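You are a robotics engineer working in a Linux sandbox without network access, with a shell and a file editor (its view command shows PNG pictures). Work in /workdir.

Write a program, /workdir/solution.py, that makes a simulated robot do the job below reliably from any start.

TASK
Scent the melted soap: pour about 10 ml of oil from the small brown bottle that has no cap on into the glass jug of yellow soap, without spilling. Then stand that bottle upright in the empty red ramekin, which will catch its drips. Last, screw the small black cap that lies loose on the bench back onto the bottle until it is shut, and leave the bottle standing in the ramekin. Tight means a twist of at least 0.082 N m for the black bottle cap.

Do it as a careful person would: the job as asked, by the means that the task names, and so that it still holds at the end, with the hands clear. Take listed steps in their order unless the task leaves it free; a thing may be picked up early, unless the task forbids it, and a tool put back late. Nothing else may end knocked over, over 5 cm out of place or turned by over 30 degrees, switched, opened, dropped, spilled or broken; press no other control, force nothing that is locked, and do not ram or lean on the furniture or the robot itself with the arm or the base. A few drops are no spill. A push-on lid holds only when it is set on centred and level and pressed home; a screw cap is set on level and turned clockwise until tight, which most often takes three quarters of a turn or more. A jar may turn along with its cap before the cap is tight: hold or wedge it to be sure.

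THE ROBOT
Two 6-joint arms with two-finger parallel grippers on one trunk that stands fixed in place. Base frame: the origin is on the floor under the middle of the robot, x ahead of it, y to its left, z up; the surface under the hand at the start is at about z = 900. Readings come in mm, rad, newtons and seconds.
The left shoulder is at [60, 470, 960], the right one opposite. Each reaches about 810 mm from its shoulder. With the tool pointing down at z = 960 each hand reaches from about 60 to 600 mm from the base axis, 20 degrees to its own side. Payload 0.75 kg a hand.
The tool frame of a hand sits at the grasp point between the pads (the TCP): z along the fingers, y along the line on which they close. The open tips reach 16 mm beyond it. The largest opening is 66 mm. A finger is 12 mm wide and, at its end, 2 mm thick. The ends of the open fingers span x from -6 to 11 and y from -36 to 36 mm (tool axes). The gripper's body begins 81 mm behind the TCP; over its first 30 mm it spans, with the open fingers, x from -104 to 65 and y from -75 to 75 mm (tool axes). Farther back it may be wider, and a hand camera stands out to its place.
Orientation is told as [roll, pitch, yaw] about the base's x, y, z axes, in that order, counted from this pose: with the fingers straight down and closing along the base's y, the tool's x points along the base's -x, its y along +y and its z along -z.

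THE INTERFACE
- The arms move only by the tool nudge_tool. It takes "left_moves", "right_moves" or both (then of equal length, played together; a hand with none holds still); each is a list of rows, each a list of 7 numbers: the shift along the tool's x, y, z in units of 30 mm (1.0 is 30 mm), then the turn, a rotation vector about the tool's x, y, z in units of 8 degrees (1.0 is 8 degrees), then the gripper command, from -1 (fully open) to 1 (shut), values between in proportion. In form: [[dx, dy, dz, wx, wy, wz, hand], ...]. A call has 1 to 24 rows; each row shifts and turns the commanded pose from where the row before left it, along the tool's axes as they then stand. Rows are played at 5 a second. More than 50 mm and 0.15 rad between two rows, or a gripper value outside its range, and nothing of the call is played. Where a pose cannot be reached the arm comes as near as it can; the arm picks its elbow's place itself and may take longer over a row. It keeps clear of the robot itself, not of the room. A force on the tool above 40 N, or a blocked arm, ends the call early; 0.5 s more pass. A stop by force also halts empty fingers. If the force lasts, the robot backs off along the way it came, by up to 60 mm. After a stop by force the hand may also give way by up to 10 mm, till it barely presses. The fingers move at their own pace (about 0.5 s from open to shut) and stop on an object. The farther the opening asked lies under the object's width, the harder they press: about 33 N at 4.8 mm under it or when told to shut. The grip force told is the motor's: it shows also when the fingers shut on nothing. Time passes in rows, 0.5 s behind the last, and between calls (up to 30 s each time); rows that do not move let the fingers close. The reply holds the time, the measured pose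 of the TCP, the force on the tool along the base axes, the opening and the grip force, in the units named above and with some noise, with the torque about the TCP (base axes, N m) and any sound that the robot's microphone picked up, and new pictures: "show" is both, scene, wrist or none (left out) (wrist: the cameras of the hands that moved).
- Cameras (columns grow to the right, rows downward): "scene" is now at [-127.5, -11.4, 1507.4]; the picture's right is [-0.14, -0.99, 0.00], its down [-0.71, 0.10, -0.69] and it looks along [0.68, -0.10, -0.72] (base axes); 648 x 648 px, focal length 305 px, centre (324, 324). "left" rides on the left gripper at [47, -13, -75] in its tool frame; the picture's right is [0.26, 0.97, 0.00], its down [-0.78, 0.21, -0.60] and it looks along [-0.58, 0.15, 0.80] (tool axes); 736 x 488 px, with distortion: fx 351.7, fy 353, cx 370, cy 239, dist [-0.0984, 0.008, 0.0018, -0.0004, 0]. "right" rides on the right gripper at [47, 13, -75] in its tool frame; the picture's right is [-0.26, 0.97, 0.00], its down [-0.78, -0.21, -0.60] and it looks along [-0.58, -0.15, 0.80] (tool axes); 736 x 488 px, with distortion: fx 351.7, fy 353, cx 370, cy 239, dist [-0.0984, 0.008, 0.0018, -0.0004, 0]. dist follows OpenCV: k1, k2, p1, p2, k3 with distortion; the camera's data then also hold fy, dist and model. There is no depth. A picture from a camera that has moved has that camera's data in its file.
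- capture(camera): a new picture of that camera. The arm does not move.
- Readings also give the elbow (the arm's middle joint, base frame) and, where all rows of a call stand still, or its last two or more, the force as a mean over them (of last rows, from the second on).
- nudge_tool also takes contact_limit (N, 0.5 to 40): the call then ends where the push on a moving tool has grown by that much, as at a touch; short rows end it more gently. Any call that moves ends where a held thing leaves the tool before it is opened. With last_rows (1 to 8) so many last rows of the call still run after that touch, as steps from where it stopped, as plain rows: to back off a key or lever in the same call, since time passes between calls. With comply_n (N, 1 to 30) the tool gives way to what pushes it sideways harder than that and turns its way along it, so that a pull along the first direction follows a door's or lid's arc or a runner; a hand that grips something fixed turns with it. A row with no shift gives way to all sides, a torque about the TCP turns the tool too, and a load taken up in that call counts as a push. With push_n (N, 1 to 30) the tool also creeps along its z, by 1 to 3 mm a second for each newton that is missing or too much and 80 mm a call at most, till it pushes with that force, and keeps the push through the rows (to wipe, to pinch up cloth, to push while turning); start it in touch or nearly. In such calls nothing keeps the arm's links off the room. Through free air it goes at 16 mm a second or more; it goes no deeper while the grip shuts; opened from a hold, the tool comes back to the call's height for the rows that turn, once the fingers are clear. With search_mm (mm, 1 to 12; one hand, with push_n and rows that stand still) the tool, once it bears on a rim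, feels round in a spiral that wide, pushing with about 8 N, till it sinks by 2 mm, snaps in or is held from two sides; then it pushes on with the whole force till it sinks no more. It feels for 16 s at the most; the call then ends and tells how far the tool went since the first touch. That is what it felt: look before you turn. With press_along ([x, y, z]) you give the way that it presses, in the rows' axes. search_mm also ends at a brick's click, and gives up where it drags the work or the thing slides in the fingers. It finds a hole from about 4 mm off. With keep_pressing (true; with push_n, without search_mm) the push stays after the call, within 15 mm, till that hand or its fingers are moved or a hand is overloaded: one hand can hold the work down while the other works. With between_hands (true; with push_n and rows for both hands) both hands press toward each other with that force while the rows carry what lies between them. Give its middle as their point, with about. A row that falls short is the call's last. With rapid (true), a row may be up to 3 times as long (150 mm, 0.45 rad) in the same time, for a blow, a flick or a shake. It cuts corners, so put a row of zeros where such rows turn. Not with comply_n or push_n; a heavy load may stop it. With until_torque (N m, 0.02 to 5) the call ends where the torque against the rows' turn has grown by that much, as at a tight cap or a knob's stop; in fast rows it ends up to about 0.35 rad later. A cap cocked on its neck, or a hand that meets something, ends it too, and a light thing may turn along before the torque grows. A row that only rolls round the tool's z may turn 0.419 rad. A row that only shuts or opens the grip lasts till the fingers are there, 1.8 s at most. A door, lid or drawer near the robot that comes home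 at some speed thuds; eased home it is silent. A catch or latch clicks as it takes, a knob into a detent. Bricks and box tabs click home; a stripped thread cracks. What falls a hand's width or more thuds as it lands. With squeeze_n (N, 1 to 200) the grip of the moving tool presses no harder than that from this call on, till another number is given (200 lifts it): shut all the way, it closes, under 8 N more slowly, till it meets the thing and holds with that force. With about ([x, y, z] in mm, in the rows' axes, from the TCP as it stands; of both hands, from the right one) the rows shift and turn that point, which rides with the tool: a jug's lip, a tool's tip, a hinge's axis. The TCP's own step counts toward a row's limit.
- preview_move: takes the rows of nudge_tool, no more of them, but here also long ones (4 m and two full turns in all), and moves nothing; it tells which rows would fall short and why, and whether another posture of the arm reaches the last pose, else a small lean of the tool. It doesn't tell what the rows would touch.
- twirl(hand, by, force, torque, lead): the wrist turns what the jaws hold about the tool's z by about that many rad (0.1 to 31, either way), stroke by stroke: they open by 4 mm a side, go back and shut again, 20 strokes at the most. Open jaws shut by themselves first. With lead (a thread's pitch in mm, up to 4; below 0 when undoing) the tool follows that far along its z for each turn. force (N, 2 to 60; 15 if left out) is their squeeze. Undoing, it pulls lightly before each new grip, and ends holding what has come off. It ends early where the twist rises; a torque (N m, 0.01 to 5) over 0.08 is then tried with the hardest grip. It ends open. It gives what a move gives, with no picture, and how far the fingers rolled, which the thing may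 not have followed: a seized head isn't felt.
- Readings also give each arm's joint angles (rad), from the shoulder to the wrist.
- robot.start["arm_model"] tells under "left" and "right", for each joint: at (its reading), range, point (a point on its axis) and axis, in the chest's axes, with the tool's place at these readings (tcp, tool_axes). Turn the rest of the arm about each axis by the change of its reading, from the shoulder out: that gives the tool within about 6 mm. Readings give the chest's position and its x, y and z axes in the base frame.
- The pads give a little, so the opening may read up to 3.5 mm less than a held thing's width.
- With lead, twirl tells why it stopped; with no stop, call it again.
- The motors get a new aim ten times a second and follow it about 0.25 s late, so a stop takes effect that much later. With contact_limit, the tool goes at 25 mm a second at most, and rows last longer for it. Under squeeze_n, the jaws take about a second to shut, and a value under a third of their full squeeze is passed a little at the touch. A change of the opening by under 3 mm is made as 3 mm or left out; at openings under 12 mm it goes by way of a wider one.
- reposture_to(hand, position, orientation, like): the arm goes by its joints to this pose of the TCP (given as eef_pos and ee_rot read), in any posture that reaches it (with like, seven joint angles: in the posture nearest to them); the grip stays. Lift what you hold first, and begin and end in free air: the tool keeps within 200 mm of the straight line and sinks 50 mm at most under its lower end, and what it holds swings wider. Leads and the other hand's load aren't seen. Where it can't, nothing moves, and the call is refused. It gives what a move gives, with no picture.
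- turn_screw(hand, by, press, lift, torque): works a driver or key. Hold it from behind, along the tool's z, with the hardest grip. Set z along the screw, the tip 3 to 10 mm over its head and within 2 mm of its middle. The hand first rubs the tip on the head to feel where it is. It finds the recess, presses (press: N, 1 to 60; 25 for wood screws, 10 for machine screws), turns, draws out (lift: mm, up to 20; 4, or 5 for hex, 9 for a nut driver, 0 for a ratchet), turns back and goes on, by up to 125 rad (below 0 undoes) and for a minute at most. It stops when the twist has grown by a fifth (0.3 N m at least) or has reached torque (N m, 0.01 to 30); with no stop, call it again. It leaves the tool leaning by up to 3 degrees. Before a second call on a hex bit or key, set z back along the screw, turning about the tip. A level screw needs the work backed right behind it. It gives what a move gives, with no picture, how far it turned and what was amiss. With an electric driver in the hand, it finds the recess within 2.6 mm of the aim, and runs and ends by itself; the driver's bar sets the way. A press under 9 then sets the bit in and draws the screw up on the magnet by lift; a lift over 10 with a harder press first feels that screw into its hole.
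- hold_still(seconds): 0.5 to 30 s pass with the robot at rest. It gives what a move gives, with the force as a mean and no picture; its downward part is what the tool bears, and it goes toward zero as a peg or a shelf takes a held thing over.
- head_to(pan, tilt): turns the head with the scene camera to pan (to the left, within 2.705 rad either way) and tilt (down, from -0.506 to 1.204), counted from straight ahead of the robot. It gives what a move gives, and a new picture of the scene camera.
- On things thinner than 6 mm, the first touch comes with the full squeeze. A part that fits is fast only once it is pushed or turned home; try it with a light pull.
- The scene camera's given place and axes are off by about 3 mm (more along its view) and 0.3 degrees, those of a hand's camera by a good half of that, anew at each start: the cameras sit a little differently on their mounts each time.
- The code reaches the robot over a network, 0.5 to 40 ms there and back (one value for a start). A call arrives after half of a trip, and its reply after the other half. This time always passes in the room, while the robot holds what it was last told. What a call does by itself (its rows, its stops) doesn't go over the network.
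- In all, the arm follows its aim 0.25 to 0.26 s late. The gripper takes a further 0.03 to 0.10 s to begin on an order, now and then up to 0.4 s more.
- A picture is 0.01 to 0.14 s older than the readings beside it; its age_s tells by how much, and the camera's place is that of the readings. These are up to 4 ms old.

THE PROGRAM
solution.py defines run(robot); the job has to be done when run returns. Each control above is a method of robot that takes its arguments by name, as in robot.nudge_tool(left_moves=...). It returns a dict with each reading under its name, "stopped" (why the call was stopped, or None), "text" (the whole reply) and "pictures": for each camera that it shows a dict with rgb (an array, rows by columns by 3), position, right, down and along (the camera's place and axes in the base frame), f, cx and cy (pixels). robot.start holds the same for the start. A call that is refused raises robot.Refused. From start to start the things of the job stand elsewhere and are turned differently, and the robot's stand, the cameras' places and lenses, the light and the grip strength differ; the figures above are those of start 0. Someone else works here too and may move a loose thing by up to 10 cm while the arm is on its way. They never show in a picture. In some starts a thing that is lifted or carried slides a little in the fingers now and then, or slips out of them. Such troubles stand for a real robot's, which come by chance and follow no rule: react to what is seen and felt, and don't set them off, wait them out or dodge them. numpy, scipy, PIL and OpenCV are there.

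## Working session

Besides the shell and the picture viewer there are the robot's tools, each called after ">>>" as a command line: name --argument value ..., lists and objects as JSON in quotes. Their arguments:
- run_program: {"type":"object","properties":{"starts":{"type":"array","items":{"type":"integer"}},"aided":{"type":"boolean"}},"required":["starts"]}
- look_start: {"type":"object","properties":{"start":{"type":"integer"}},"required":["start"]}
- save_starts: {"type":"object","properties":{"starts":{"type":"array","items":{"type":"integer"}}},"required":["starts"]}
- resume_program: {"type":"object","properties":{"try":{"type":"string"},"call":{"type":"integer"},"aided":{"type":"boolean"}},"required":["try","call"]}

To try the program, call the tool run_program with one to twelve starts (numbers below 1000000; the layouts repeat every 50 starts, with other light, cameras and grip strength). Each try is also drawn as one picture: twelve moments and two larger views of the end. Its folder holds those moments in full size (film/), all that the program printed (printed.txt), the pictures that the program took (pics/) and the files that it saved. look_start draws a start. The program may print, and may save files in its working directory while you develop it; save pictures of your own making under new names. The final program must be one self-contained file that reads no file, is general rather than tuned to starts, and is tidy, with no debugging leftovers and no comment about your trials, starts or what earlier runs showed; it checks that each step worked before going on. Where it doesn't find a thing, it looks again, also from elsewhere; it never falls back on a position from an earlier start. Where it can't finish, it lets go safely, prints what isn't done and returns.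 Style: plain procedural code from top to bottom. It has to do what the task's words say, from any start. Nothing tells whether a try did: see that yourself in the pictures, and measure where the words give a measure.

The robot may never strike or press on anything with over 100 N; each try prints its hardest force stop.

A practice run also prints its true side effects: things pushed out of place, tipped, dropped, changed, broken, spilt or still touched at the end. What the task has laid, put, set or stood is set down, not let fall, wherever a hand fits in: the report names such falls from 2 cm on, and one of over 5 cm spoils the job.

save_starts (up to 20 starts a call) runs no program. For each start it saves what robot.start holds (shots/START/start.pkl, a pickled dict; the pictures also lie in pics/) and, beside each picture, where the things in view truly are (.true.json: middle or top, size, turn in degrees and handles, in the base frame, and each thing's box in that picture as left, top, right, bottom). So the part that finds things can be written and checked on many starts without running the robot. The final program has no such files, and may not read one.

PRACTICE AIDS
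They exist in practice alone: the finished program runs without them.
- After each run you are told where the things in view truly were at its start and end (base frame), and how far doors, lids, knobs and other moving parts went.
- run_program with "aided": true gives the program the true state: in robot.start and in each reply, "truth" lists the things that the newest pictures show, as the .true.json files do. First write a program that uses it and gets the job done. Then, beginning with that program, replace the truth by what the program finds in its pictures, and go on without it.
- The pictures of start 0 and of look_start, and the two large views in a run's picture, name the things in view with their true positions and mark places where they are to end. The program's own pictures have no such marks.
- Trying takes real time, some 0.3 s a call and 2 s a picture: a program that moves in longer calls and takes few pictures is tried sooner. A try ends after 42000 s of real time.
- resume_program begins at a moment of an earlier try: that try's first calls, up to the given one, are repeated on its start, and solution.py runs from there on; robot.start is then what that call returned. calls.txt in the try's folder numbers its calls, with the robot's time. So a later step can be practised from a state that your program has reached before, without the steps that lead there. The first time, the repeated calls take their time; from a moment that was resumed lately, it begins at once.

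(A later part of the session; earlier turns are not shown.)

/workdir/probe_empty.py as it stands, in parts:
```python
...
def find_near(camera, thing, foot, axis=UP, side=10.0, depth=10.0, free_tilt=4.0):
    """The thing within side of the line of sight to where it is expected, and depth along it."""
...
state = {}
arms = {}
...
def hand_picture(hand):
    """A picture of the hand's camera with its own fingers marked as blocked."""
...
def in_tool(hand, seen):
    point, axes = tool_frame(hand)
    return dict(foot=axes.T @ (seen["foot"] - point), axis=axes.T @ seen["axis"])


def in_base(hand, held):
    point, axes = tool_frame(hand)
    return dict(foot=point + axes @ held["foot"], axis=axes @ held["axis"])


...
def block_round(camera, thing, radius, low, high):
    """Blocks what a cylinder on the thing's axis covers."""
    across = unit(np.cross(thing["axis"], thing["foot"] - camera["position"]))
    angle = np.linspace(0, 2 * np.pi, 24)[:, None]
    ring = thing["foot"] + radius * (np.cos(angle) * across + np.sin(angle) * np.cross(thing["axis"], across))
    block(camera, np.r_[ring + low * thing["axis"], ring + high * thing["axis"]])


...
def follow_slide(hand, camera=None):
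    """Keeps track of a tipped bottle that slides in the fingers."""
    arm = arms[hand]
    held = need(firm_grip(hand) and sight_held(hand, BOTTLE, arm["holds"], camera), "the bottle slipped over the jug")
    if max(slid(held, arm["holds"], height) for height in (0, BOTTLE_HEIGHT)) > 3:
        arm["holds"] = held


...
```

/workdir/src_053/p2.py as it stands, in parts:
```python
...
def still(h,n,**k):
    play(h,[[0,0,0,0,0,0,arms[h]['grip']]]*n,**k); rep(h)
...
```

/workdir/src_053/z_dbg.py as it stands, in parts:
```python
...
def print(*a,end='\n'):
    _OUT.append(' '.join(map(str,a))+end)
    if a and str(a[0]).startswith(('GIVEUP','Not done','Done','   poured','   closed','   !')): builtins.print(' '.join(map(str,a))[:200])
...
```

>>> resume_program --try "054_start170" --call 27

```text
start 170: the program ran to its end; ended at 96 s after 9 calls; force stops 0; side effects: lemongrass oil tipped; spilled 22 ml or g; lemongrass oil is still touched; something was spilt; picture: runs/067_start170/film.png
truly, at the start (base frame, mm): lemongrass oil bottle middle [344.0, -92.0, 939.0], turned -106.0 degrees; glass measuring jug middle [642.0, -72.0, 954.0], turned 105.0 degrees; ramekin middle [392.0, 130.0, 923.0], turned 97.0 degrees; kitchen scale tare button middle [554.0, 329.0, 919.0], slid to -0.0 (shut 0.0, open 2.0); black bottle cap middle [519.0, -180.0, 908.0], turned -91.0 degrees; microwave time dial middle [649.0, 619.0, 1046.0], turned to 0.0 degrees (shut 0.0, open 330.0); kitchen scale middle [641.0, 382.0, 909.0], turned -91.0 degrees; soap mould middle [570.0, -326.0, 914.0], turned -91.0 degrees; microwave start button middle [658.0, 596.0, 946.0], slid to -0.0 (shut 0.0, open 2.0); microwave stop button middle [659.0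, 640.0, 946.0], slid to -0.0 (shut 0.0, open 2.0)
truly, at the end (base frame, mm): lemongrass oil bottle middle [477.0, -358.0, 1027.0], turned 150.0 degrees; glass measuring jug middle [642.0, -72.0, 954.0], turned 105.0 degrees; ramekin middle [392.0, 130.0, 923.0], turned 97.0 degrees; soap mould middle [570.0, -326.0, 914.0], turned -91.0 degrees; soap mould middle [568.0, -451.0, 914.0], turned -91.0 degrees; black bottle cap middle [519.0, -180.0, 908.0], turned -91.0 degrees; soap mould middle [670.0, -329.0, 914.0], turned -91.0 degrees; soap mould middle [668.0, -454.0, 914.0], turned -91.0 degrees; probe thermometer middle [763.0, -423.0, 908.0], turned -91.0 degrees; spray button middle [831.0, -282.0, 1035.0], slid to -0.0 (shut 0.0, open 6.0); stirring spoon middle [673.0, -54.0, 965.0], turned 167.0 degrees; kitchen scale tare button middle [554.0, 329.0, 919.0], slid to -0.0 (shut 0.0, open 2.0); alcohol spray bottle middle [831.0, -282.0, 961.0], turned -91.0 degrees; microwave time dial middle [649.0, 619.0, 1046.0], turned to 0.0 degrees (shut 0.0, open 330.0); goat milk soap bar middle [770.0, -636.0, 929.0], turned -89.0 degrees; kitchen scale middle [641.0, 382.0, 909.0], turned -91.0 degrees
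truly, parts that move: kitchen scale tare button slides from 0 (shut) to 2 (open) mm: -0 at the start, -0 to -0 on the way, -0 at the end; microwave time dial turns from 0 (shut) to 330 (open) degrees: 0 at the start, 0 to 0 on the way, 0 at the end; microwave start button slides from 0 (shut) to 2 (open) mm: -0 at the start, -0 to -0 on the way, -0 at the end; microwave stop button slides from 0 (shut) to 2 (open) mm: -0 at the start, -0 to -0 on the way, -0 at the end; spray button slides from 0 (shut) to 6 (open) mm: -0 at the start, -0 to -0 on the way, -0 at the end
emptied [ 466. -360. 1029.   89.  160.   -0.] 31.7
```

>>> resume_program --try "054_start170" --call 134

```text
start 170: the program ran to its end; ended at 142 s after 9 calls; force stops 0; side effects: lemongrass oil tipped; spilled 10 ml or g; lemongrass oil is still touched; something was spilt; picture: runs/068_start170/film.png
truly, at the start (base frame, mm): lemongrass oil bottle middle [344.0, -92.0, 939.0], turned -106.0 degrees; glass measuring jug middle [642.0, -72.0, 954.0], turned 105.0 degrees; ramekin middle [392.0, 130.0, 923.0], turned 97.0 degrees; kitchen scale tare button middle [554.0, 329.0, 919.0], slid to -0.0 (shut 0.0, open 2.0); black bottle cap middle [519.0, -180.0, 908.0], turned -91.0 degrees; microwave time dial middle [649.0, 619.0, 1046.0], turned to 0.0 degrees (shut 0.0, open 330.0); kitchen scale middle [641.0, 382.0, 909.0], turned -91.0 degrees; soap mould middle [570.0, -326.0, 914.0], turned -91.0 degrees; microwave start button middle [658.0, 596.0, 946.0], slid to -0.0 (shut 0.0, open 2.0); microwave stop button middle [659.0, 640.0, 946.0], slid to -0.0 (shut 0.0, open 2.0)
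truly, at the end (base frame, mm): lemongrass oil bottle middle [476.0, -358.0, 1027.0], turned 149.0 degrees; glass measuring jug middle [642.0, -72.0, 954.0], turned 105.0 degrees; ramekin middle [392.0, 130.0, 923.0], turned 97.0 degrees; soap mould middle [570.0, -326.0, 914.0], turned -91.0 degrees; soap mould middle [568.0, -451.0, 914.0], turned -91.0 degrees; black bottle cap middle [519.0, -180.0, 908.0], turned -91.0 degrees; soap mould middle [670.0, -329.0, 914.0], turned -91.0 degrees; soap mould middle [668.0, -454.0, 914.0], turned -91.0 degrees; probe thermometer middle [763.0, -423.0, 908.0], turned -91.0 degrees; spray button middle [831.0, -282.0, 1035.0], slid to -0.0 (shut 0.0, open 6.0); stirring spoon middle [673.0, -54.0, 965.0], turned 167.0 degrees; kitchen scale tare button middle [554.0, 329.0, 919.0], slid to -0.0 (shut 0.0, open 2.0); alcohol spray bottle middle [831.0, -282.0, 961.0], turned -91.0 degrees; microwave time dial middle [649.0, 619.0, 1046.0], turned to 0.0 degrees (shut 0.0, open 330.0); goat milk soap bar middle [770.0, -636.0, 929.0], turned -89.0 degrees; kitchen scale middle [641.0, 382.0, 909.0], turned -91.0 degrees
truly, parts that move: kitchen scale tare button slides from 0 (shut) to 2 (open) mm: -0 at the start, -0 to -0 on the way, -0 at the end; microwave time dial turns from 0 (shut) to 330 (open) degrees: 0 at the start, 0 to 0 on the way, 0 at the end; microwave start button slides from 0 (shut) to 2 (open) mm: -0 at the start, -0 to -0 on the way, -0 at the end; microwave stop button slides from 0 (shut) to 2 (open) mm: -0 at the start, -0 to -0 on the way, -0 at the end; spray button slides from 0 (shut) to 6 (open) mm: -0 at the start, -0 to -0 on the way, -0 at the end
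emptied [ 465. -361. 1029.   90.  159.   -0.] 31.7
```

>>> resume_program --try "054_start171" --call 25

```text
start 171: the program ran to its end; ended at 92 s after 9 calls; force stops 0; side effects: lemongrass oil tipped; spilled 22 ml or g; lemongrass oil is still touched; something was spilt; picture: runs/069_start171/film.png
truly, at the start (base frame, mm): lemongrass oil bottle middle [419.0, -184.0, 939.0], turned -74.0 degrees; glass measuring jug middle [691.0, -151.0, 954.0], turned 102.0 degrees; ramekin middle [433.0, 114.0, 923.0], turned -154.0 degrees; black bottle cap middle [561.0, -252.0, 908.0], turned -95.0 degrees
truly, at the end (base frame, mm): lemongrass oil bottle middle [470.0, -343.0, 1039.0], turned 120.0 degrees; glass measuring jug middle [691.0, -151.0, 954.0], turned 102.0 degrees; ramekin middle [433.0, 114.0, 923.0], turned -154.0 degrees; black bottle cap middle [561.0, -252.0, 908.0], turned -95.0 degrees; soap mould middle [604.0, -401.0, 914.0], turned -95.0 degrees; soap mould middle [593.0, -526.0, 914.0], turned -95.0 degrees; soap mould middle [703.0, -410.0, 914.0], turned -95.0 degrees; soap mould middle [692.0, -534.0, 914.0], turned -95.0 degrees; stirring spoon middle [723.0, -136.0, 965.0], turned 163.0 degrees; spray button middle [867.0, -373.0, 1035.0], slid to -0.0 (shut 0.0, open 6.0); probe thermometer middle [790.0, -510.0, 908.0], turned -95.0 degrees; alcohol spray bottle middle [867.0, -373.0, 961.0], turned -95.0 degrees
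truly, parts that move: spray button slides from 0 (shut) to 6 (open) mm: -0 at the start, -0 to -0 on the way, -0 at the end
emptied [ 468. -364. 1028.   89.  159.   -0.] 30.6
```

>>> resume_program --try "054_start171" --call 104

```text
start 171: the program ran to its end; ended at 126 s after 9 calls; force stops 0; side effects: lemongrass oil tipped; spilled 15 ml or g; lemongrass oil is still touched; something was spilt; picture: runs/070_start171/film.png
truly, at the start (base frame, mm): lemongrass oil bottle middle [419.0, -184.0, 939.0], turned -74.0 degrees; glass measuring jug middle [691.0, -151.0, 954.0], turned 102.0 degrees; ramekin middle [433.0, 114.0, 923.0], turned -154.0 degrees; black bottle cap middle [561.0, -252.0, 908.0], turned -95.0 degrees
truly, at the end (base frame, mm): lemongrass oil bottle middle [470.0, -341.0, 1039.0], turned 120.0 degrees; glass measuring jug middle [691.0, -151.0, 954.0], turned 102.0 degrees; ramekin middle [433.0, 114.0, 923.0], turned -154.0 degrees; black bottle cap middle [561.0, -252.0, 908.0], turned -95.0 degrees; soap mould middle [604.0, -401.0, 914.0], turned -95.0 degrees; soap mould middle [593.0, -526.0, 914.0], turned -95.0 degrees; soap mould middle [703.0, -410.0, 914.0], turned -95.0 degrees; soap mould middle [692.0, -534.0, 914.0], turned -95.0 degrees; stirring spoon middle [723.0, -136.0, 965.0], turned 163.0 degrees; spray button middle [867.0, -373.0, 1035.0], slid to -0.0 (shut 0.0, open 6.0); probe thermometer middle [790.0, -510.0, 908.0], turned -95.0 degrees; alcohol spray bottle middle [867.0, -373.0, 961.0], turned -95.0 degrees
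truly, parts that move: spray button slides from 0 (shut) to 6 (open) mm: -0 at the start, -0 to -0 on the way, -0 at the end
emptied [ 467. -362. 1028.   89.  160.    0.] 30.6
```

>>> resume_program --try "054_start172" --call 25

```text
start 172: the program ran to its end; ended at 93 s after 9 calls; force stops 0; side effects: lemongrass oil tipped; spilled 22 ml or g; lemongrass oil is still touched; something was spilt; picture: runs/071_start172/film.png
truly, at the start (base frame, mm): lemongrass oil bottle middle [484.0, -61.0, 939.0], turned 77.0 degrees; glass measuring jug middle [663.0, -94.0, 954.0], turned 103.0 degrees; ramekin middle [538.0, 135.0, 923.0], turned 16.0 degrees; black bottle cap middle [535.0, -197.0, 908.0], turned -94.0 degrees; microwave time dial middle [703.0, 595.0, 1046.0], turned to 0.0 degrees (shut 0.0, open 330.0); soap mould middle [580.0, -345.0, 914.0], turned -94.0 degrees
truly, at the end (base frame, mm): lemongrass oil bottle middle [472.0, -332.0, 1027.0], turned -32.0 degrees; glass measuring jug middle [663.0, -94.0, 954.0], turned 103.0 degrees; ramekin middle [538.0, 135.0, 923.0], turned 16.0 degrees; soap mould middle [580.0, -345.0, 914.0], turned -94.0 degrees; black bottle cap middle [535.0, -197.0, 908.0], turned -94.0 degrees; soap mould middle [571.0, -470.0, 914.0], turned -94.0 degrees; soap mould middle [680.0, -352.0, 914.0], turned -94.0 degrees; soap mould middle [671.0, -477.0, 914.0], turned -94.0 degrees; stirring spoon middle [695.0, -78.0, 965.0], turned 164.0 degrees; probe thermometer middle [768.0, -451.0, 908.0], turned -94.0 degrees; spray button middle [843.0, -313.0, 1035.0], slid to -0.0 (shut 0.0, open 6.0); alcohol spray bottle middle [843.0, -313.0, 961.0], turned -94.0 degrees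; microwave time dial middle [703.0, 595.0, 1046.0], turned to 0.0 degrees (shut 0.0, open 330.0)
truly, parts that move: microwave time dial turns from 0 (shut) to 330 (open) degrees: 0 at the start, 0 to 0 on the way, 0 at the end; spray button slides from 0 (shut) to 6 (open) mm: -0 at the start, -0 to -0 on the way, -0 at the end
emptied [ 465. -363. 1030.   90.  160.    0.] 30.7
```

>>> resume_program --try "054_start172" --call 118

```text
start 172: the program ran to its end; ended at 133 s after 9 calls; force stops 0; side effects: lemongrass oil tipped; spilled 12 ml or g; lemongrass oil is still touched; something was spilt; picture: runs/072_start172/film.png
truly, at the start (base frame, mm): lemongrass oil bottle middle [484.0, -61.0, 939.0], turned 77.0 degrees; glass measuring jug middle [663.0, -94.0, 954.0], turned 103.0 degrees; ramekin middle [538.0, 135.0, 923.0], turned 16.0 degrees; black bottle cap middle [535.0, -197.0, 908.0], turned -94.0 degrees; microwave time dial middle [703.0, 595.0, 1046.0], turned to 0.0 degrees (shut 0.0, open 330.0); soap mould middle [580.0, -345.0, 914.0], turned -94.0 degrees
truly, at the end (base frame, mm): lemongrass oil bottle middle [471.0, -333.0, 1024.0], turned -32.0 degrees; glass measuring jug middle [663.0, -94.0, 954.0], turned 103.0 degrees; ramekin middle [538.0, 135.0, 923.0], turned 16.0 degrees; soap mould middle [580.0, -345.0, 914.0], turned -94.0 degrees; black bottle cap middle [535.0, -197.0, 908.0], turned -94.0 degrees; soap mould middle [571.0, -470.0, 914.0], turned -94.0 degrees; soap mould middle [680.0, -352.0, 914.0], turned -94.0 degrees; soap mould middle [671.0, -477.0, 914.0], turned -94.0 degrees; stirring spoon middle [695.0, -78.0, 965.0], turned 164.0 degrees; probe thermometer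 middle [768.0, -451.0, 908.0], turned -94.0 degrees; spray button middle [843.0, -313.0, 1035.0], slid to -0.0 (shut 0.0, open 6.0); alcohol spray bottle middle [843.0, -313.0, 961.0], turned -94.0 degrees; microwave time dial middle [703.0, 595.0, 1046.0], turned to 0.0 degrees (shut 0.0, open 330.0)
truly, parts that move: microwave time dial turns from 0 (shut) to 330 (open) degrees: 0 at the start, 0 to 0 on the way, 0 at the end; spray button slides from 0 (shut) to 6 (open) mm: -0 at the start, -0 to -0 on the way, -0 at the end
emptied [ 465. -363. 1028.   89.  160.    0.] 30.7
```

>>> resume_program --try "054_start173" --call 25

```text
start 173: the program ran to its end; ended at 92 s after 9 calls; force stops 0; side effects: lemongrass oil tipped; spilled 22 ml or g; lemongrass oil is still touched; something was spilt; picture: runs/073_start173/film.png
truly, at the start (base frame, mm): lemongrass oil bottle middle [377.0, 21.0, 939.0], turned -133.0 degrees; glass measuring jug middle [664.0, -99.0, 954.0], turned 101.0 degrees; ramekin middle [565.0, 135.0, 923.0], turned 166.0 degrees; soap mould middle [565.0, -473.0, 914.0], turned -95.0 degrees; soap mould middle [576.0, -348.0, 914.0], turned -95.0 degrees; kitchen scale tare button middle [603.0, 307.0, 919.0], slid to -0.0 (shut 0.0, open 2.0); black bottle cap middle [534.0, -199.0, 908.0], turned -95.0 degrees; soap mould middle [665.0, -482.0, 914.0], turned -95.0 degrees; microwave time dial middle [717.0, 589.0, 1046.0], turned to 0.0 degrees (shut 0.0, open 330.0)
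truly, at the end (base frame, mm): lemongrass oil bottle middle [460.0, -357.0, 1038.0], turned -174.0 degrees; glass measuring jug middle [664.0, -99.0, 954.0], turned 101.0 degrees; ramekin middle [565.0, 135.0, 923.0], turned 166.0 degrees; soap mould middle [576.0, -348.0, 914.0], turned -95.0 degrees; soap mould middle [565.0, -473.0, 914.0], turned -95.0 degrees; black bottle cap middle [534.0, -199.0, 908.0], turned -95.0 degrees; soap mould middle [676.0, -357.0, 914.0], turned -95.0 degrees; soap mould middle [665.0, -482.0, 914.0], turned -95.0 degrees; probe thermometer middle [762.0, -458.0, 908.0], turned -95.0 degrees; stirring spoon middle [696.0, -83.0, 965.0], turned 163.0 degrees; spray button middle [839.0, -321.0, 1035.0], slid to -0.0 (shut 0.0, open 6.0); alcohol spray bottle middle [839.0, -321.0, 961.0], turned -95.0 degrees; kitchen scale tare button middle [603.0, 307.0, 919.0], slid to -0.0 (shut 0.0, open 2.0); goat milk soap bar middle [754.0, -670.0, 929.0], turned -93.0 degrees; microwave time dial middle [717.0, 589.0, 1046.0], turned to 0.0 degrees (shut 0.0, open 330.0)
truly, parts that move: kitchen scale tare button slides from 0 (shut) to 2 (open) mm: -0 at the start, -0 to -0 on the way, -0 at the end; microwave time dial turns from 0 (shut) to 330 (open) degrees: 0 at the start, 0 to 0 on the way, 0 at the end; spray button slides from 0 (shut) to 6 (open) mm: -0 at the start, -0 to -0 on the way, -0 at the end
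emptied [ 466. -361. 1028.   90.  160.    0.] 31.0
```

>>> resume_program --try "054_start173" --call 111

```text
start 173: the program ran to its end; ended at 127 s after 9 calls; force stops 0; side effects: lemongrass oil tipped; spilled 10 ml or g; lemongrass oil is still touched; something was spilt; picture: runs/074_start173/film.png
truly, at the start (base frame, mm): lemongrass oil bottle middle [377.0, 21.0, 939.0], turned -133.0 degrees; glass measuring jug middle [664.0, -99.0, 954.0], turned 101.0 degrees; ramekin middle [565.0, 135.0, 923.0], turned 166.0 degrees; soap mould middle [565.0, -473.0, 914.0], turned -95.0 degrees; soap mould middle [576.0, -348.0, 914.0], turned -95.0 degrees; kitchen scale tare button middle [603.0, 307.0, 919.0], slid to -0.0 (shut 0.0, open 2.0); black bottle cap middle [534.0, -199.0, 908.0], turned -95.0 degrees; soap mould middle [665.0, -482.0, 914.0], turned -95.0 degrees; microwave time dial middle [717.0, 589.0, 1046.0], turned to 0.0 degrees (shut 0.0, open 330.0)
truly, at the end (base frame, mm): lemongrass oil bottle middle [456.0, -354.0, 1038.0], turned -175.0 degrees; glass measuring jug middle [664.0, -99.0, 954.0], turned 101.0 degrees; ramekin middle [565.0, 135.0, 923.0], turned 166.0 degrees; soap mould middle [576.0, -348.0, 914.0], turned -95.0 degrees; soap mould middle [565.0, -473.0, 914.0], turned -95.0 degrees; black bottle cap middle [534.0, -199.0, 908.0], turned -95.0 degrees; soap mould middle [676.0, -357.0, 914.0], turned -95.0 degrees; soap mould middle [665.0, -482.0, 914.0], turned -95.0 degrees; probe thermometer middle [762.0, -458.0, 908.0], turned -95.0 degrees; stirring spoon middle [696.0, -83.0, 965.0], turned 163.0 degrees; spray button middle [839.0, -321.0, 1035.0], slid to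 -0.0 (shut 0.0, open 6.0); alcohol spray bottle middle [839.0, -321.0, 961.0], turned -95.0 degrees; kitchen scale tare button middle [603.0, 307.0, 919.0], slid to -0.0 (shut 0.0, open 2.0); microwave time dial middle [717.0, 589.0, 1046.0], turned to 0.0 degrees (shut 0.0, open 330.0); goat milk soap bar middle [754.0, -670.0, 929.0], turned -93.0 degrees
truly, parts that move: kitchen scale tare button slides from 0 (shut) to 2 (open) mm: -0 at the start, -0 to -0 on the way, -0 at the end; microwave time dial turns from 0 (shut) to 330 (open) degrees: 0 at the start, 0 to 0 on the way, 0 at the end; spray button slides from 0 (shut) to 6 (open) mm: -0 at the start, -0 to -0 on the way, -0 at the end
emptied [ 4.610e+02 -3.580e+02  1.028e+03  9.000e+01  1.600e+02 -1.000e+00] 31.0
```

>>> resume_program --try "054_start162" --call 25

```text
start 162: the program ran to its end; ended at 92 s after 9 calls; force stops 0; side effects: lemongrass oil tipped; spilled 22 ml or g; lemongrass oil is still touched; something was spilt; picture: runs/075_start162/film.png
truly, at the start (base frame, mm): lemongrass oil bottle middle [438.0, 142.0, 939.0], turned 170.0 degrees; glass measuring jug middle [682.0, 109.0, 954.0], turned 111.0 degrees; ramekin middle [440.0, 289.0, 923.0], turned -173.0 degrees
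truly, at the end (base frame, mm): lemongrass oil bottle middle [488.0, 446.0, 1035.0], turned 151.0 degrees; glass measuring jug middle [682.0, 109.0, 954.0], turned 111.0 degrees; ramekin middle [440.0, 289.0, 923.0], turned -173.0 degrees; kitchen scale middle [636.0, 561.0, 909.0], turned -86.0 degrees; teaspoon middle [688.0, 404.0, 907.0], turned 9.0 degrees; small dish middle [759.0, 298.0, 916.0], turned -86.0 degrees; microwave time dial middle [620.0, 797.0, 1046.0], turned to 0.0 degrees (shut 0.0, open 330.0); stirring spoon middle [711.0, 130.0, 965.0], turned 172.0 degrees; melting jug middle [897.0, 426.0, 972.0], turned -56.0 degrees; soap base tub middle [847.0, 617.0, 925.0], turned -86.0 degrees
truly, parts that move: spray button slides from 0 (shut) to 6 (open) mm: -0 at the start, -0 to -0 on the way, -0 at the end; microwave time dial turns from 0 (shut) to 330 (open) degrees: 0 at the start, 0 to 0 on the way, 0 at the end
emptied [ 481.  449. 1026.   89. -160.    0.] 30.8
```

>>> resume_program --try "054_start162" --call 104

```text
start 162: the program ran to its end; ended at 127 s after 9 calls; force stops 0; side effects: lemongrass oil tipped; spilled 11 ml or g; lemongrass oil is still touched; something was spilt; picture: runs/076_start162/film.png
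truly, at the start (base frame, mm): lemongrass oil bottle middle [438.0, 142.0, 939.0], turned 170.0 degrees; glass measuring jug middle [682.0, 109.0, 954.0], turned 111.0 degrees; ramekin middle [440.0, 289.0, 923.0], turned -173.0 degrees
truly, at the end (base frame, mm): lemongrass oil bottle middle [487.0, 449.0, 1038.0], turned 152.0 degrees; glass measuring jug middle [682.0, 109.0, 954.0], turned 111.0 degrees; ramekin middle [440.0, 289.0, 923.0], turned -173.0 degrees; kitchen scale middle [636.0, 561.0, 909.0], turned -86.0 degrees; teaspoon middle [688.0, 404.0, 907.0], turned 9.0 degrees; small dish middle [759.0, 298.0, 916.0], turned -86.0 degrees; microwave time dial middle [620.0, 797.0, 1046.0], turned to 0.0 degrees (shut 0.0, open 330.0); stirring spoon middle [711.0, 130.0, 965.0], turned 172.0 degrees; melting jug middle [897.0, 426.0, 972.0], turned -56.0 degrees; soap base tub middle [847.0, 617.0, 925.0], turned -86.0 degrees
truly, parts that move: spray button slides from 0 (shut) to 6 (open) mm: -0 at the start, -0 to -0 on the way, -0 at the end; microwave time dial turns from 0 (shut) to 330 (open) degrees: 0 at the start, 0 to 0 on the way, 0 at the end
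emptied [ 481.  452. 1030.   90. -159.   -0.] 30.8
```

>>> resume_program --try "054_start163" --call 23

```text
start 163: the program ran to its end; ended at 90 s after 9 calls; force stops 0; side effects: lemongrass oil tipped; spilled 22 ml or g; lemongrass oil is still touched; something was spilt; picture: runs/077_start163/film.png
truly, at the start (base frame, mm): lemongrass oil bottle middle [423.0, -116.0, 939.0], turned 38.0 degrees; glass measuring jug middle [711.0, -150.0, 954.0], turned 112.0 degrees; ramekin middle [418.0, 82.0, 923.0], turned -49.0 degrees; microwave time dial middle [642.0, 537.0, 1046.0], turned to 0.0 degrees (shut 0.0, open 330.0); microwave start button middle [653.0, 516.0, 946.0], slid to -0.0 (shut 0.0, open 2.0); microwave stop button middle [649.0, 559.0, 946.0], slid to -0.0 (shut 0.0, open 2.0); black bottle cap middle [601.0, -272.0, 908.0], turned -85.0 degrees; soap mould middle [668.0, -411.0, 914.0], turned -85.0 degrees
truly, at the end (base frame, mm): lemongrass oil bottle middle [473.0, -390.0, 1035.0], turned 1.0 degrees; glass measuring jug middle [711.0, -150.0, 954.0], turned 112.0 degrees; ramekin middle [418.0, 82.0, 923.0], turned -49.0 degrees; black bottle cap middle [601.0, -272.0, 908.0], turned -85.0 degrees; soap mould middle [668.0, -411.0, 914.0], turned -85.0 degrees; soap mould middle [679.0, -536.0, 914.0], turned -85.0 degrees; soap mould middle [768.0, -402.0, 914.0], turned -85.0 degrees; soap mould middle [779.0, -527.0, 914.0], turned -85.0 degrees; microwave time dial middle [642.0, 537.0, 1046.0], turned to 0.0 degrees (shut 0.0, open 330.0); stirring spoon middle [740.0, -129.0, 965.0], turned 173.0 degrees; microwave start button middle [653.0, 516.0, 946.0], slid to -0.0 (shut 0.0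, open 2.0); microwave stop button middle [649.0, 559.0, 946.0], slid to -0.0 (shut 0.0, open 2.0)
truly, parts that move: microwave time dial turns from 0 (shut) to 330 (open) degrees: 0 at the start, 0 to 0 on the way, 0 at the end; microwave start button slides from 0 (shut) to 2 (open) mm: -0 at the start, -0 to -0 on the way, -0 at the end; microwave stop button slides from 0 (shut) to 2 (open) mm: -0 at the start, -0 to -0 on the way, -0 at the end; spray button slides from 0 (shut) to 6 (open) mm: -0 at the start, -0 to -0 on the way, -0 at the end
emptied [ 468. -363. 1029.   90.  160.    0.] 31.3
```

>>> resume_program --try "054_start163" --call 116

```text
start 163: the program ran to its end; ended at 130 s after 9 calls; force stops 0; side effects: lemongrass oil tipped; spilled 10 ml or g; lemongrass oil is still touched; something was spilt; picture: runs/078_start163/film.png
truly, at the start (base frame, mm): lemongrass oil bottle middle [423.0, -116.0, 939.0], turned 38.0 degrees; glass measuring jug middle [711.0, -150.0, 954.0], turned 112.0 degrees; ramekin middle [418.0, 82.0, 923.0], turned -49.0 degrees; microwave time dial middle [642.0, 537.0, 1046.0], turned to 0.0 degrees (shut 0.0, open 330.0); microwave start button middle [653.0, 516.0, 946.0], slid to -0.0 (shut 0.0, open 2.0); microwave stop button middle [649.0, 559.0, 946.0], slid to -0.0 (shut 0.0, open 2.0); black bottle cap middle [601.0, -272.0, 908.0], turned -85.0 degrees; soap mould middle [668.0, -411.0, 914.0], turned -85.0 degrees
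truly, at the end (base frame, mm): lemongrass oil bottle middle [472.0, -384.0, 1034.0], turned 1.0 degrees; glass measuring jug middle [711.0, -150.0, 954.0], turned 112.0 degrees; ramekin middle [418.0, 82.0, 923.0], turned -49.0 degrees; black bottle cap middle [601.0, -272.0, 908.0], turned -85.0 degrees; soap mould middle [668.0, -411.0, 914.0], turned -85.0 degrees; soap mould middle [679.0, -536.0, 914.0], turned -85.0 degrees; soap mould middle [768.0, -402.0, 914.0], turned -85.0 degrees; soap mould middle [779.0, -527.0, 914.0], turned -85.0 degrees; microwave time dial middle [642.0, 537.0, 1046.0], turned to 0.0 degrees (shut 0.0, open 330.0); stirring spoon middle [740.0, -129.0, 965.0], turned 173.0 degrees; microwave start button middle [653.0, 516.0, 946.0], slid to -0.0 (shut 0.0, open 2.0); microwave stop button middle [649.0, 559.0, 946.0], slid to -0.0 (shut 0.0, open 2.0)
truly, parts that move: microwave time dial turns from 0 (shut) to 330 (open) degrees: 0 at the start, 0 to 0 on the way, 0 at the end; microwave start button slides from 0 (shut) to 2 (open) mm: -0 at the start, -0 to -0 on the way, -0 at the end; microwave stop button slides from 0 (shut) to 2 (open) mm: -0 at the start, -0 to -0 on the way, -0 at the end
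emptied [ 466. -357. 1028.   90.  160.   -0.] 31.0
```

```bash
cd /workdir && cp final_054.py solution.py && cat runs/054_start171/pics/030_right.json | head -c 900; ls *.py | tr '\n' ' '; sed -n 20,110p runs/054_start171/calls.txt | awk '{printf "%s:%s%s ",$1,$2,substr($4,1,1)}'
```

```text
{"position": [603.1, -94.6, 1101.3], "right": [0.3973, 0.0526, 0.9162], "down": [-0.1118, -0.9882, 0.1052], "along": [0.9109, -0.1443, -0.3866], "f": 351.7, "cx": 370.0, "cy": 239.0, "fy": 353.0, "dist": [-0.0984, 0.008, 0.0018, -0.0004, 0], "model": "radial", "age_s": 0.038}boost.py crops.py ed.py ends.py final_045.py final_054.py final_try.py forces.py hv.py hv2.py hv3.py jf.py jf2.py kin.py lag.py lay.py lay2.py lg.py mont.py off.py pin.py probe_empty.py prof.py pv.py reach.py rect.py sl.py solution.py stir.py t1.py t10.py t11.py t12.py t13.py t14.py t15.py t16.py t17.py t18.py t19.py t2.py t20.py t3.py t4.py t5.py t6.py t7.py t8.py t9.py tab.py tscene.py v.py zoom.py 20:24.0n 21:26.0n 22:26.0c 23:28.9n 24:28.9c 25:29.0c 26:30.3n 27:30.3c 28:30.4c 29:30.5c 30:30.6c 31:30.8c 32:30.9c 33:32.1n 34:32.1c 35:32.2c 36:32.3c 37:32.4c 38:32.5c 39:32.7c 40:33.9n 41:33.9c 42:34.0c 43:34.1c 44:34.2c 45:34.4c 46:34.5c 47:35.7n 48:35.7c 49:35.8c 50:35.9c 51:36.0c 52:36.1c 53:36.2c 54:37.5n 55:37.5c 56:37.6c 57:37.7c 58:37.8c 59:37.9c 60:38.0c 61:39.3n 62:39.3c 63:39.4c 64:39.5c 65:39.6c 66:39.7c 67:39.8c 68:41.1n 69:41.1c 70:41.2c 71:41.3c 72:41.4c 73:41.5c 74:41.6c 75:42.9n 76:42.9c 77:43.0c 78:43.1c 79:43.2c 80:43.3c 81:43.4c 82:44.7n 83:44.7c 84:44.8c 85:44.9c 86:45.0c 87:45.1c 88:45.2c 89:46.5n 90:46.5c 91:46.6c 92:46.7c 93:46.9c 94:47.0c 95:47.1c 96:48.4n 97:48.4c 98:49.4n 99:49.4c 100:50.3n 101:50.3c 102:58.8h 103:61.2n 104:63.7h 105:65.6n 106:67.3n 107:67.3c 108:70.9n 109:70.9c 110:72.9n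 
```

```bash
cd /workdir && cat > replay.py <<'E'
import sys,glob,json,pickle,importlib,os,cv2,numpy as np
from scipy.spatial.transform import Rotation
S=importlib.import_module('final_054')
MOUNT={'right':([47,13,-75],[[-0.26,0.97,0],[-0.78,-0.21,-0.60],[-0.58,-0.15,0.80]]),'left':([47,-13,-75],[[0.26,0.97,0],[-0.78,0.21,-0.60],[-0.58,0.15,0.80]])}
def load(f):
    c=json.load(open(f[:-4]+'.json')); c={k:(np.array(v) if isinstance(v,list) and k!='dist' else v) for k,v in c.items()}; c['rgb']=cv2.imread(f)[...,::-1].copy(); return c
def readings(hand,c):
    p,A=MOUNT[hand]; R=Rotation.from_matrix(np.array([c['right'],c['down'],c['along']]).T@np.array(A)).as_matrix()
    return {hand+'_eef_pos':c['position']-R@p,hand+'_ee_rot':Rotation.from_matrix(R@S.FINGERS_DOWN).as_euler('xyz'),hand+'_finger_gap':31.0}
def steps(d):
    ev=sorted((int(os.path.basename(f).split('_')[0]),f.split('_')[-1][:-4],f) for f in glob.glob(d+'/pics/*.png'))[3:]
    groups=[];
    for e in ev:
        if groups and groups[-1][-1][0]==e[0]-1 and groups[-1][-1][1]==e[1]: groups[-1].append(e)
        else: groups.append([e])
    return [g for g in groups if len(g)==6]
def extract(d):
    out=[]; gs=steps(d)
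    if not gs: return out
    hand=gs[0][0][1]; t=np.radians(52); ax=np.array([-np.sin(t),0,-np.cos(t)])
    S.arms[hand]=dict(gap=31.0,slant=np.zeros(2),holds=dict(foot=-44*ax+[0,0,3],axis=ax))
    for k,g in enumerate(gs):
        pics=[load(e[2]) for e in g]; S.state['readings']=readings(hand,pics[0])
        class R:
            def capture(s,camera): return {'pictures':{hand:pics[-1]}}
        S.state['robot']=R(); cam=S.hand_picture(hand)
        if k==0:
            was=S.in_base(hand,S.arms[hand]['holds']); f=S.find_near(cam,S.BOTTLE,was['foot'],was['axis'],16,16,15); S.arms[hand]['holds']=S.in_tool(hand,f)
        try: S.follow_slide(hand,cam)
        except S.Miss as m: print('miss',d,k)
        b=S.in_base(hand,S.arms[hand]['holds'])
        S.block_round(cam,b,17.2,0,53); S.block_round(cam,b,9.2,50,S.BOTTLE_HEIGHT-.3)
        below=dict(cam,blocked=np.zeros_like(cam['blocked'])); S.block_round(below,dict(foot=b['foot']+(S.BOTTLE_HEIGHT-3)*b['axis'],axis=-S.UP),15,0,60)
        zone=(below['blocked']>0)&(cam['blocked']==0); ys,xs=np.nonzero(below['blocked']); sl=np.s_[max(ys.min()-15,0):ys.max()+15,max(xs.min()-15,0):xs.max()+15]
        out.append(dict(zone=zone[sl],rgb=np.array([p['rgb'][sl] for p in pics]),tilt=np.degrees(np.arccos(b['axis'][2])),n=g[0][0]))
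    return out
def spots(s):
    zone=s['zone']; images=[np.log(cv2.GaussianBlur(r.astype(np.float32),(0,0),1.5)+20) for r in s['rgb']]
    images=np.array([i-np.median(i[zone],0) for i in images]); still=np.median(images,0)
    edges=cv2.morphologyEx(still.mean(-1),cv2.MORPH_GRADIENT,np.ones((9,9),np.uint8))
    return zone&(np.abs(images-still).max(-1)-edges>0.045)
if __name__=='__main__':
    D=pickle.load(open('pours.pkl','rb')) if os.path.exists('pours.pkl') else {}
    for run in sys.argv[1:]:
        for d in sorted(glob.glob(f'runs/{run}_*')):
            s=d.split('start')[1]
            if s not in D: D[s]=extract(d)
            print(s,[sum(min(cv2.connectedComponents(i.astype(np.uint8))[0]-1,2) for i in spots(x)) for x in D[s]],'zone',D[s] and int(D[s][-1]['zone'].sum()))
    pickle.dump(D,open('pours.pkl','wb'))
E
python replay.py 052 053 054; grep -h poured runs/05[23]_*/printed.txt | awk '{print $2,$3,$4,$5,$(NF-1)}' | tr '\n' ';'
```

```text
133 [0, 0, 0, 0, 0, 0, 3, 2, 6, 7, 11] zone 6619
138 [0, 0, 0, 0, 0, 0, 1, 3, 5, 9, 9] zone 7017
139 [0, 0, 0, 0, 0, 0, 0, 4, 5, 9, 9] zone 6738
140 [0, 0, 0, 0, 0, 0, 0, 7, 8, 7] zone 6435
141 [0, 0, 0, 0, 0, 4, 2, 2, 10, 2] zone 5862
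142 [0, 0, 0, 0, 0, 0, 2, 1, 1, 9, 5, 9] zone 6760
143 [0, 0, 0, 0, 0, 0, 0, 1, 8, 5, 7] zone 6258
144 [] zone []
145 [0, 0, 0, 0, 0, 0, 0, 0, 9, 0, 10, 3] zone 6306
146 [0, 0, 0, 0, 0, 0, 0, 2, 9, 4, 10] zone 6449
147 [0, 0, 0, 0, 0, 2, 6, 7, 12] zone 6818
148 [0, 0, 0, 0, 0, 0, 0, 4, 10, 5, 6] zone 5455
150 [0, 0, 0, 0, 0, 1, 0, 0, 2, 4, 7, 12] zone 6633
151 [0, 0, 0, 0, 0, 0, 0, 5, 6, 8, 5] zone 6315
152 [0, 0, 0, 0, 0, 3, 0, 1, 8, 6, 5] zone 6874
153 [0, 0, 0, 0, 0, 0, 0, 4, 7, 7, 7] zone 7815
162 [0, 0, 0, 0, 0, 0, 2, 7, 9, 8] zone 6043
163 [0, 0, 0, 0, 0, 0, 1, 3, 5, 6, 2, 11] zone 6026
164 [0, 0, 0, 0, 0, 0, 0, 0, 2, 8, 8, 8] zone 6505
165 [0, 0, 0, 0, 0, 1, 3, 4, 5, 10] zone 6494
166 [0, 0, 0, 0, 0, 0, 0, 1, 3, 3, 7, 6] zone 5993
167 [0, 0, 0, 1, 0, 0, 0, 4, 9, 12] zone 6692
168 [0, 0, 0, 0, 5, 6, 9] zone 6166
169 [0, 0, 0, 0, 0, 0, 0, 2, 1, 7, 0, 12] zone 7188
170 [0, 0, 0, 0, 0, 0, 0, 0, 1, 3, 5, 3, 2, 7] zone 6164
171 [0, 0, 0, 0, 0, 0, 2, 6, 10] zone 6440
172 [0, 0, 0, 0, 0, 0, 1, 2, 9, 1, 4, 11] zone 6210
173 [0, 0, 0, 0, 0, 0, 1, 7, 9, 6] zone 6112
28 89.1 89.4 71.0 t88;27 89.0 89.1 71.0 t89;27 89.0 89.2 75.0 t88;23 88.1 87.6 71.0 t88;20 88.7 88.5 68.0 t89;30 90.2 89.7 68.0 t88;21 89.9 90.0 58.0 t89;21 91.0 90.6 66.0 t90;27 89.1 89.1 71.0 t88;27 86.5 86.8 60.0 t88;26 88.9 88.7 65.0 t88;26 92.2 91.8 69.0 t90;27 90.3 90.3 58.0 t91;23 90.7 90.7 63.0 t92;25 90.5 90.6 63.0 t89;
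```

```bash
cd /workdir && for s in 171 168; do ls runs/054_start$s/pics/*.png | sed 's/.*\///; s/_\(.\).*/\1/' | tr '\n' ' ' | cut -c1-520; echo; done
```

```text
000l 000r 000s 002s 007r 008s 010r 012r 014r 018r 021r 025r 027s 028r 030r 031r 032r 033r 034r 035r 037r 038r 039r 040r 041r 042r 044r 046r 047r 048r 049r 050r 052r 053r 054r 055r 056r 057r 059r 060r 061r 062r 063r 064r 067r 068r 069r 070r 071r 072r 074r 075r 076r 077r 078r 079r 081r 082r 083r 084r 085r 086r 089r 090r 091r 092r 093r 094r 096r 097r 098r 099r 100r 101r 103r 105r 108r 116s 118s 123l 124s 127l 129l 144s 145r 149r 151r 166s 170r 171s 173r 175r 179r 183r 201s 205l 208l 210l 212l 217l 218s 222r 223s 225r 

000l 000r 000s 002s 007r 008s 010r 012r 014r 018r 021r 045s 050r 051s 053r 055r 057r 061r 073s 078r 079s 081r 083r 087r 090r 094r 097r 100s 101r 103r 104r 105r 106r 107r 108r 110r 111r 112r 113r 114r 115r 117r 118r 119r 121r 122r 123r 125r 126r 127r 128r 129r 130r 132r 133r 134r 135r 136r 137r 139r 140r 141r 142r 144r 145r 147r 148r 149r 150r 151r 152r 154r 155r 156r 157r 158r 159r 161r 162r 163r 164r 165r 166r 169r 171r 173r 181s 182r 185r 187r 202s 207l 208s 211l 213l 226s 230l 232l 235l 237l 242l 243s 247r 248s 
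```

```bash
cd /workdir && python - <<'E'
s=open('replay.py').read()
s=s.replace("    groups=[];\n","    caps=[int(l.split()[0]) for l in open(d+'/calls.txt') if l[0].isdigit() and l.split()[3] in('capture','head_to')]; assert len(caps)==len(ev),(d,len(caps),len(ev))\n    ev=[(n,)+e[1:] for n,e in zip(caps,ev)]; groups=[]\n")
open('replay.py','w').write(s)
E
rm pours.pkl; python replay.py 052 053 054
python - <<'E'
import pickle,cv2,numpy as np,sys
sys.path.insert(0,'/workdir'); from replay import spots
D=pickle.load(open('/workdir/pours.pkl','rb')); rows=[]
for x in D['171'][4:]:
    t=[]
    for r,m in zip(x['rgb'],spots(x)):
        im=cv2.resize(r[...,::-1].copy(),(230,190)); m=cv2.resize(cv2.dilate(m.astype(np.uint8),np.ones((7,7))),(230,190))
        cv2.drawContours(im,cv2.findContours(m,0,1)[0],-1,(0,0,255),1); t.append(im)
    rows.append(np.hstack(t))
cv2.imwrite('/workdir/d171.png',np.vstack(rows))
E
```

```text
133 [0, 0, 0, 0, 0, 0, 3, 2, 6, 7, 11] zone 6619
138 [0, 0, 0, 0, 0, 0, 1, 3, 5, 9, 9] zone 7017
139 [0, 0, 0, 0, 0, 0, 0, 4, 5, 9, 9] zone 6738
140 [0, 0, 0, 0, 0, 0, 0, 7, 8, 7] zone 6435
141 [0, 0, 0, 0, 0, 4, 2, 2, 10, 2] zone 5862
142 [0, 0, 0, 0, 0, 0, 2, 1, 1, 9, 5, 9] zone 6760
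143 [0, 0, 0, 0, 0, 0, 0, 1, 8, 5, 7] zone 6258
144 [] zone []
145 [0, 0, 0, 0, 0, 0, 0, 0, 9, 0, 10, 3] zone 6306
146 [0, 0, 0, 0, 0, 0, 0, 2, 9, 4, 10] zone 6449
147 [0, 0, 0, 0, 0, 2, 6, 7, 12] zone 6818
148 [0, 0, 0, 0, 0, 0, 0, 4, 10, 5, 6] zone 5455
150 [0, 0, 0, 0, 0, 1, 0, 0, 2, 4, 7, 12] zone 6633
151 [0, 0, 0, 0, 0, 0, 0, 5, 6, 8, 5] zone 6315
152 [0, 0, 0, 0, 0, 3, 0, 1, 8, 6, 5] zone 6874
153 [0, 0, 0, 0, 0, 0, 0, 4, 7, 7, 7] zone 7815
162 [0, 0, 0, 0, 0, 0, 2, 7, 9, 8] zone 6043
163 [0, 0, 0, 0, 0, 0, 1, 3, 5, 6, 2, 11] zone 6026
164 [0, 0, 0, 0, 0, 0, 0, 0, 2, 8, 8, 8] zone 6505
165 [0, 0, 0, 0, 0, 1, 3, 4, 5, 10] zone 6494
166 [0, 0, 0, 0, 0, 0, 0, 1, 3, 3, 7, 6] zone 5993
167 [0, 0, 0, 1, 0, 0, 0, 4, 9, 12] zone 6692
168 [0, 0, 0, 0, 0, 3, 5, 6, 9] zone 6166
169 [0, 0, 0, 0, 0, 0, 0, 0, 2, 1, 7, 0, 12] zone 7188
170 [0, 0, 0, 0, 0, 0, 0, 0, 1, 3, 5, 3, 2, 7] zone 6164
171 [0, 0, 0, 0, 0, 0, 0, 2, 6, 10] zone 6440
172 [0, 0, 0, 0, 0, 0, 1, 2, 9, 1, 4, 11] zone 6210
173 [0, 0, 0, 0, 0, 0, 0, 1, 7, 9, 6] zone 6112
```

View /workdir/d171.png

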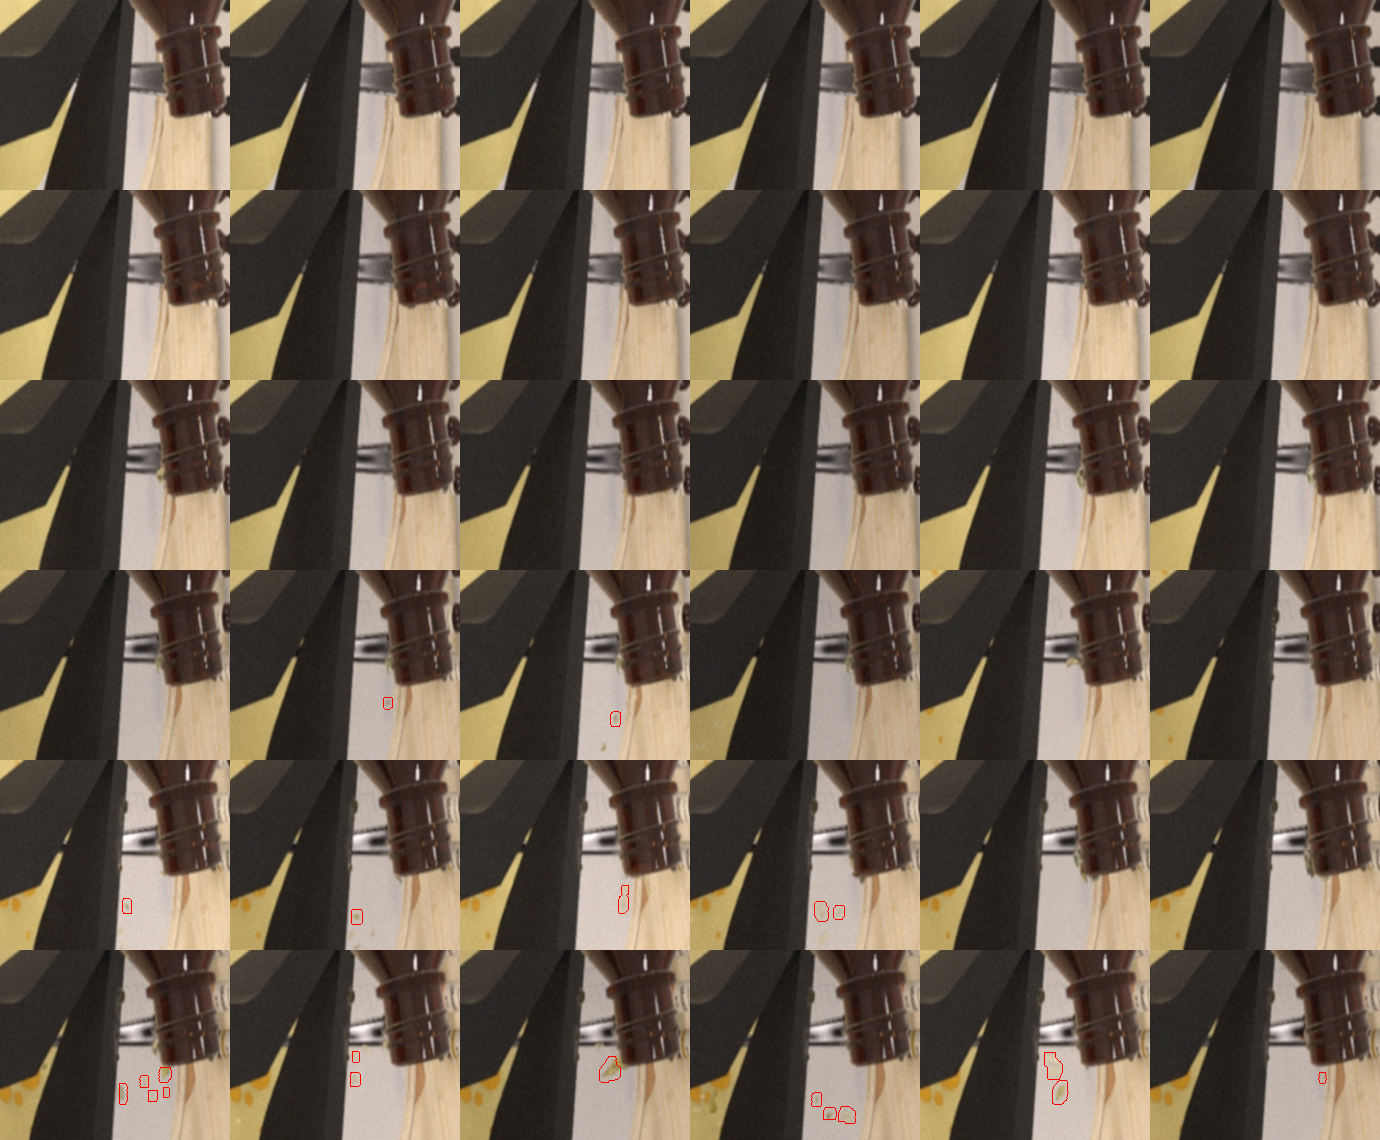

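```bash
cd /workdir && cat > rolls.py <<'E'
from replay import *
DOSE=dict(zip(map(str,range(162,174)),[11,12,11,9,12,11,10,11,12,7,10,12]))
np.set_printoptions(precision=1,suppress=True,linewidth=200)
for run in sys.argv[1:]:
  for d in sorted(glob.glob(f'runs/{run}_*')):
    gs=steps(d); s=d.split('start')[1]
    if not gs: continue
    hand=gs[0][0][1]; fs=sorted(glob.glob(d+f'/pics/*_{hand}.png')); k=fs.index(gs[-1][-1][2])
    files=[g[-1][2] for g in gs]+fs[k+1:k+4]
    R=[Rotation.from_matrix(np.array([c['right'],c['down'],c['along']]).T) for c in (json.load(open(f[:-4]+'.json')) for f in files)]
    inc=np.degrees([(R[i+1]*R[i].inv()).magnitude() for i in range(len(R)-1)])
    print(s,DOSE.get(s),inc[:-3],inc[-3:],round(inc[-3:].sum(),1))
E
python rolls.py 054 053 052
```

```text
162 11 [1.8 1.9 2.  2.3 2.5 1.6 2.4 2.2 1.7] [1.  3.5 2.9] 7.4
163 12 [1.4 2.3 2.1 1.9 2.  2.  1.9 2.2 1.7 2.3 2.2] [0.7 2.4 2.9] 6.0
164 11 [1.5 2.1 1.9 2.  2.  2.  1.8 2.2 2.2 2.4 1.5] [1.5 2.7 2.7] 6.8
165 9 [1.6 2.5 2.2 2.1 2.  2.2 2.3 2.2 2.5] [2.2 3.2 3.2] 8.6
166 12 [1.8 1.9 2.4 2.3 2.3 2.2 1.9 2.6 2.9 2.3 2.2] [2.9 3.6 4.3] 10.8
167 11 [2.3 2.4 1.7 2.1 1.8 1.8 2.9 2.2 1.6] [1.6 3.  2.6] 7.3
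168 10 [1.9 2.2 2.3 2.  2.  2.4 2.3 2.9] [2.2 3.1 3.3] 8.5
169 11 [1.9 1.7 2.  2.2 1.8 2.3 2.4 2.4 1.7 2.8 2.8 2.2] [2.9 2.9 3.8] 9.6
170 12 [1.8 1.9 2.1 1.7 1.8 2.4 2.3 1.6 2.2 2.4 1.9 2.2 2.2] [2.9 2.9 3. ] 8.7
171 7 [2.2 1.8 2.3 2.2 1.8 2.1 2.2 2.3 2. ] [2.5 2.4 2.9] 7.8
172 10 [2.3 1.5 2.3 2.2 1.9 2.4 1.5 2.4 2.1 2.1 2.7] [0.5 3.1 2.8] 6.4
173 12 [2.2 1.9 2.  2.1 2.  2.1 2.  2.5 1.5 2.5] [1.1 2.9 3. ] 7.0
150 None [1.6 2.2 1.9 1.9 1.5 2.3 1.9 2.1 1.7 2.4 2. ] [1.5 2.9 2.7] 7.1
151 None [1.9 2.  2.6 2.2 2.  2.3 2.  2.4 2.5 2.2] [1.6 3.3 3.6] 8.5
152 None [2.1 1.9 1.9 2.4 1.5 2.1 2.2 2.  2.  2.2] [1.2 3.3 2.7] 7.2
153 None [1.9 2.4 1.4 2.2 2.1 2.6 1.4 2.5 2.1 2.5] [1.2 2.5 3.3] 7.0
133 None [1.5 2.3 1.9 2.1 1.8 2.3 1.7 2.  2.  2.2] [1.  1.6 1.8] 4.4
138 None [1.8 1.9 2.2 1.9 2.1 1.6 2.5 2.2 2.2 1.9] [0.  2.4 2.3] 4.7
139 None [1.7 2.2 2.1 2.  2.1 2.1 2.1 2.1 2.3 2.1] [0.1 2.5 2.1] 4.7
140 None [2.  2.1 1.6 1.9 2.2 1.8 2.  2.2 2. ] [1.1 2.3 1.8] 5.3
141 None [1.5 1.7 2.4 1.8 1.6 2.5 1.8 2.2 2.6] [1.7 2.2 1.8] 5.7
142 None [1.7 2.2 1.5 2.4 1.5 2.4 1.8 2.  2.2 1.9 2.3] [0.  2.3 1.5] 3.8
143 None [1.7 2.  2.6 2.1 2.2 2.3 1.8 2.6 2.3 2.7] [1.7 2.1 2.6] 6.4
145 None [2.  2.1 2.2 2.  2.  2.  2.1 2.1 1.7 2.2 2.1] [1.5 2.4 2. ] 6.0
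146 None [1.9 1.9 2.4 2.  2.3 1.9 2.  2.4 1.9 1.9] [0.5 2.3 2. ] 4.9
147 None [2.3 1.6 2.2 2.2 1.7 2.8 2.  2.6] [1.1 2.1 2.3] 5.5
148 None [1.9 1.4 2.3 2.6 1.7 2.  2.1 2.2 2.  2.2] [0.  2.  2.5] 4.5
```

```bash
cd /workdir && cat > solution.py <<'E'
def run(robot):
    r = robot.capture(camera="right")
    print([t for t in r["truth"] if "oil bottle" in t["name"]])
E
cp solution.py probe_tilt.py
```

```text
(no output)
```

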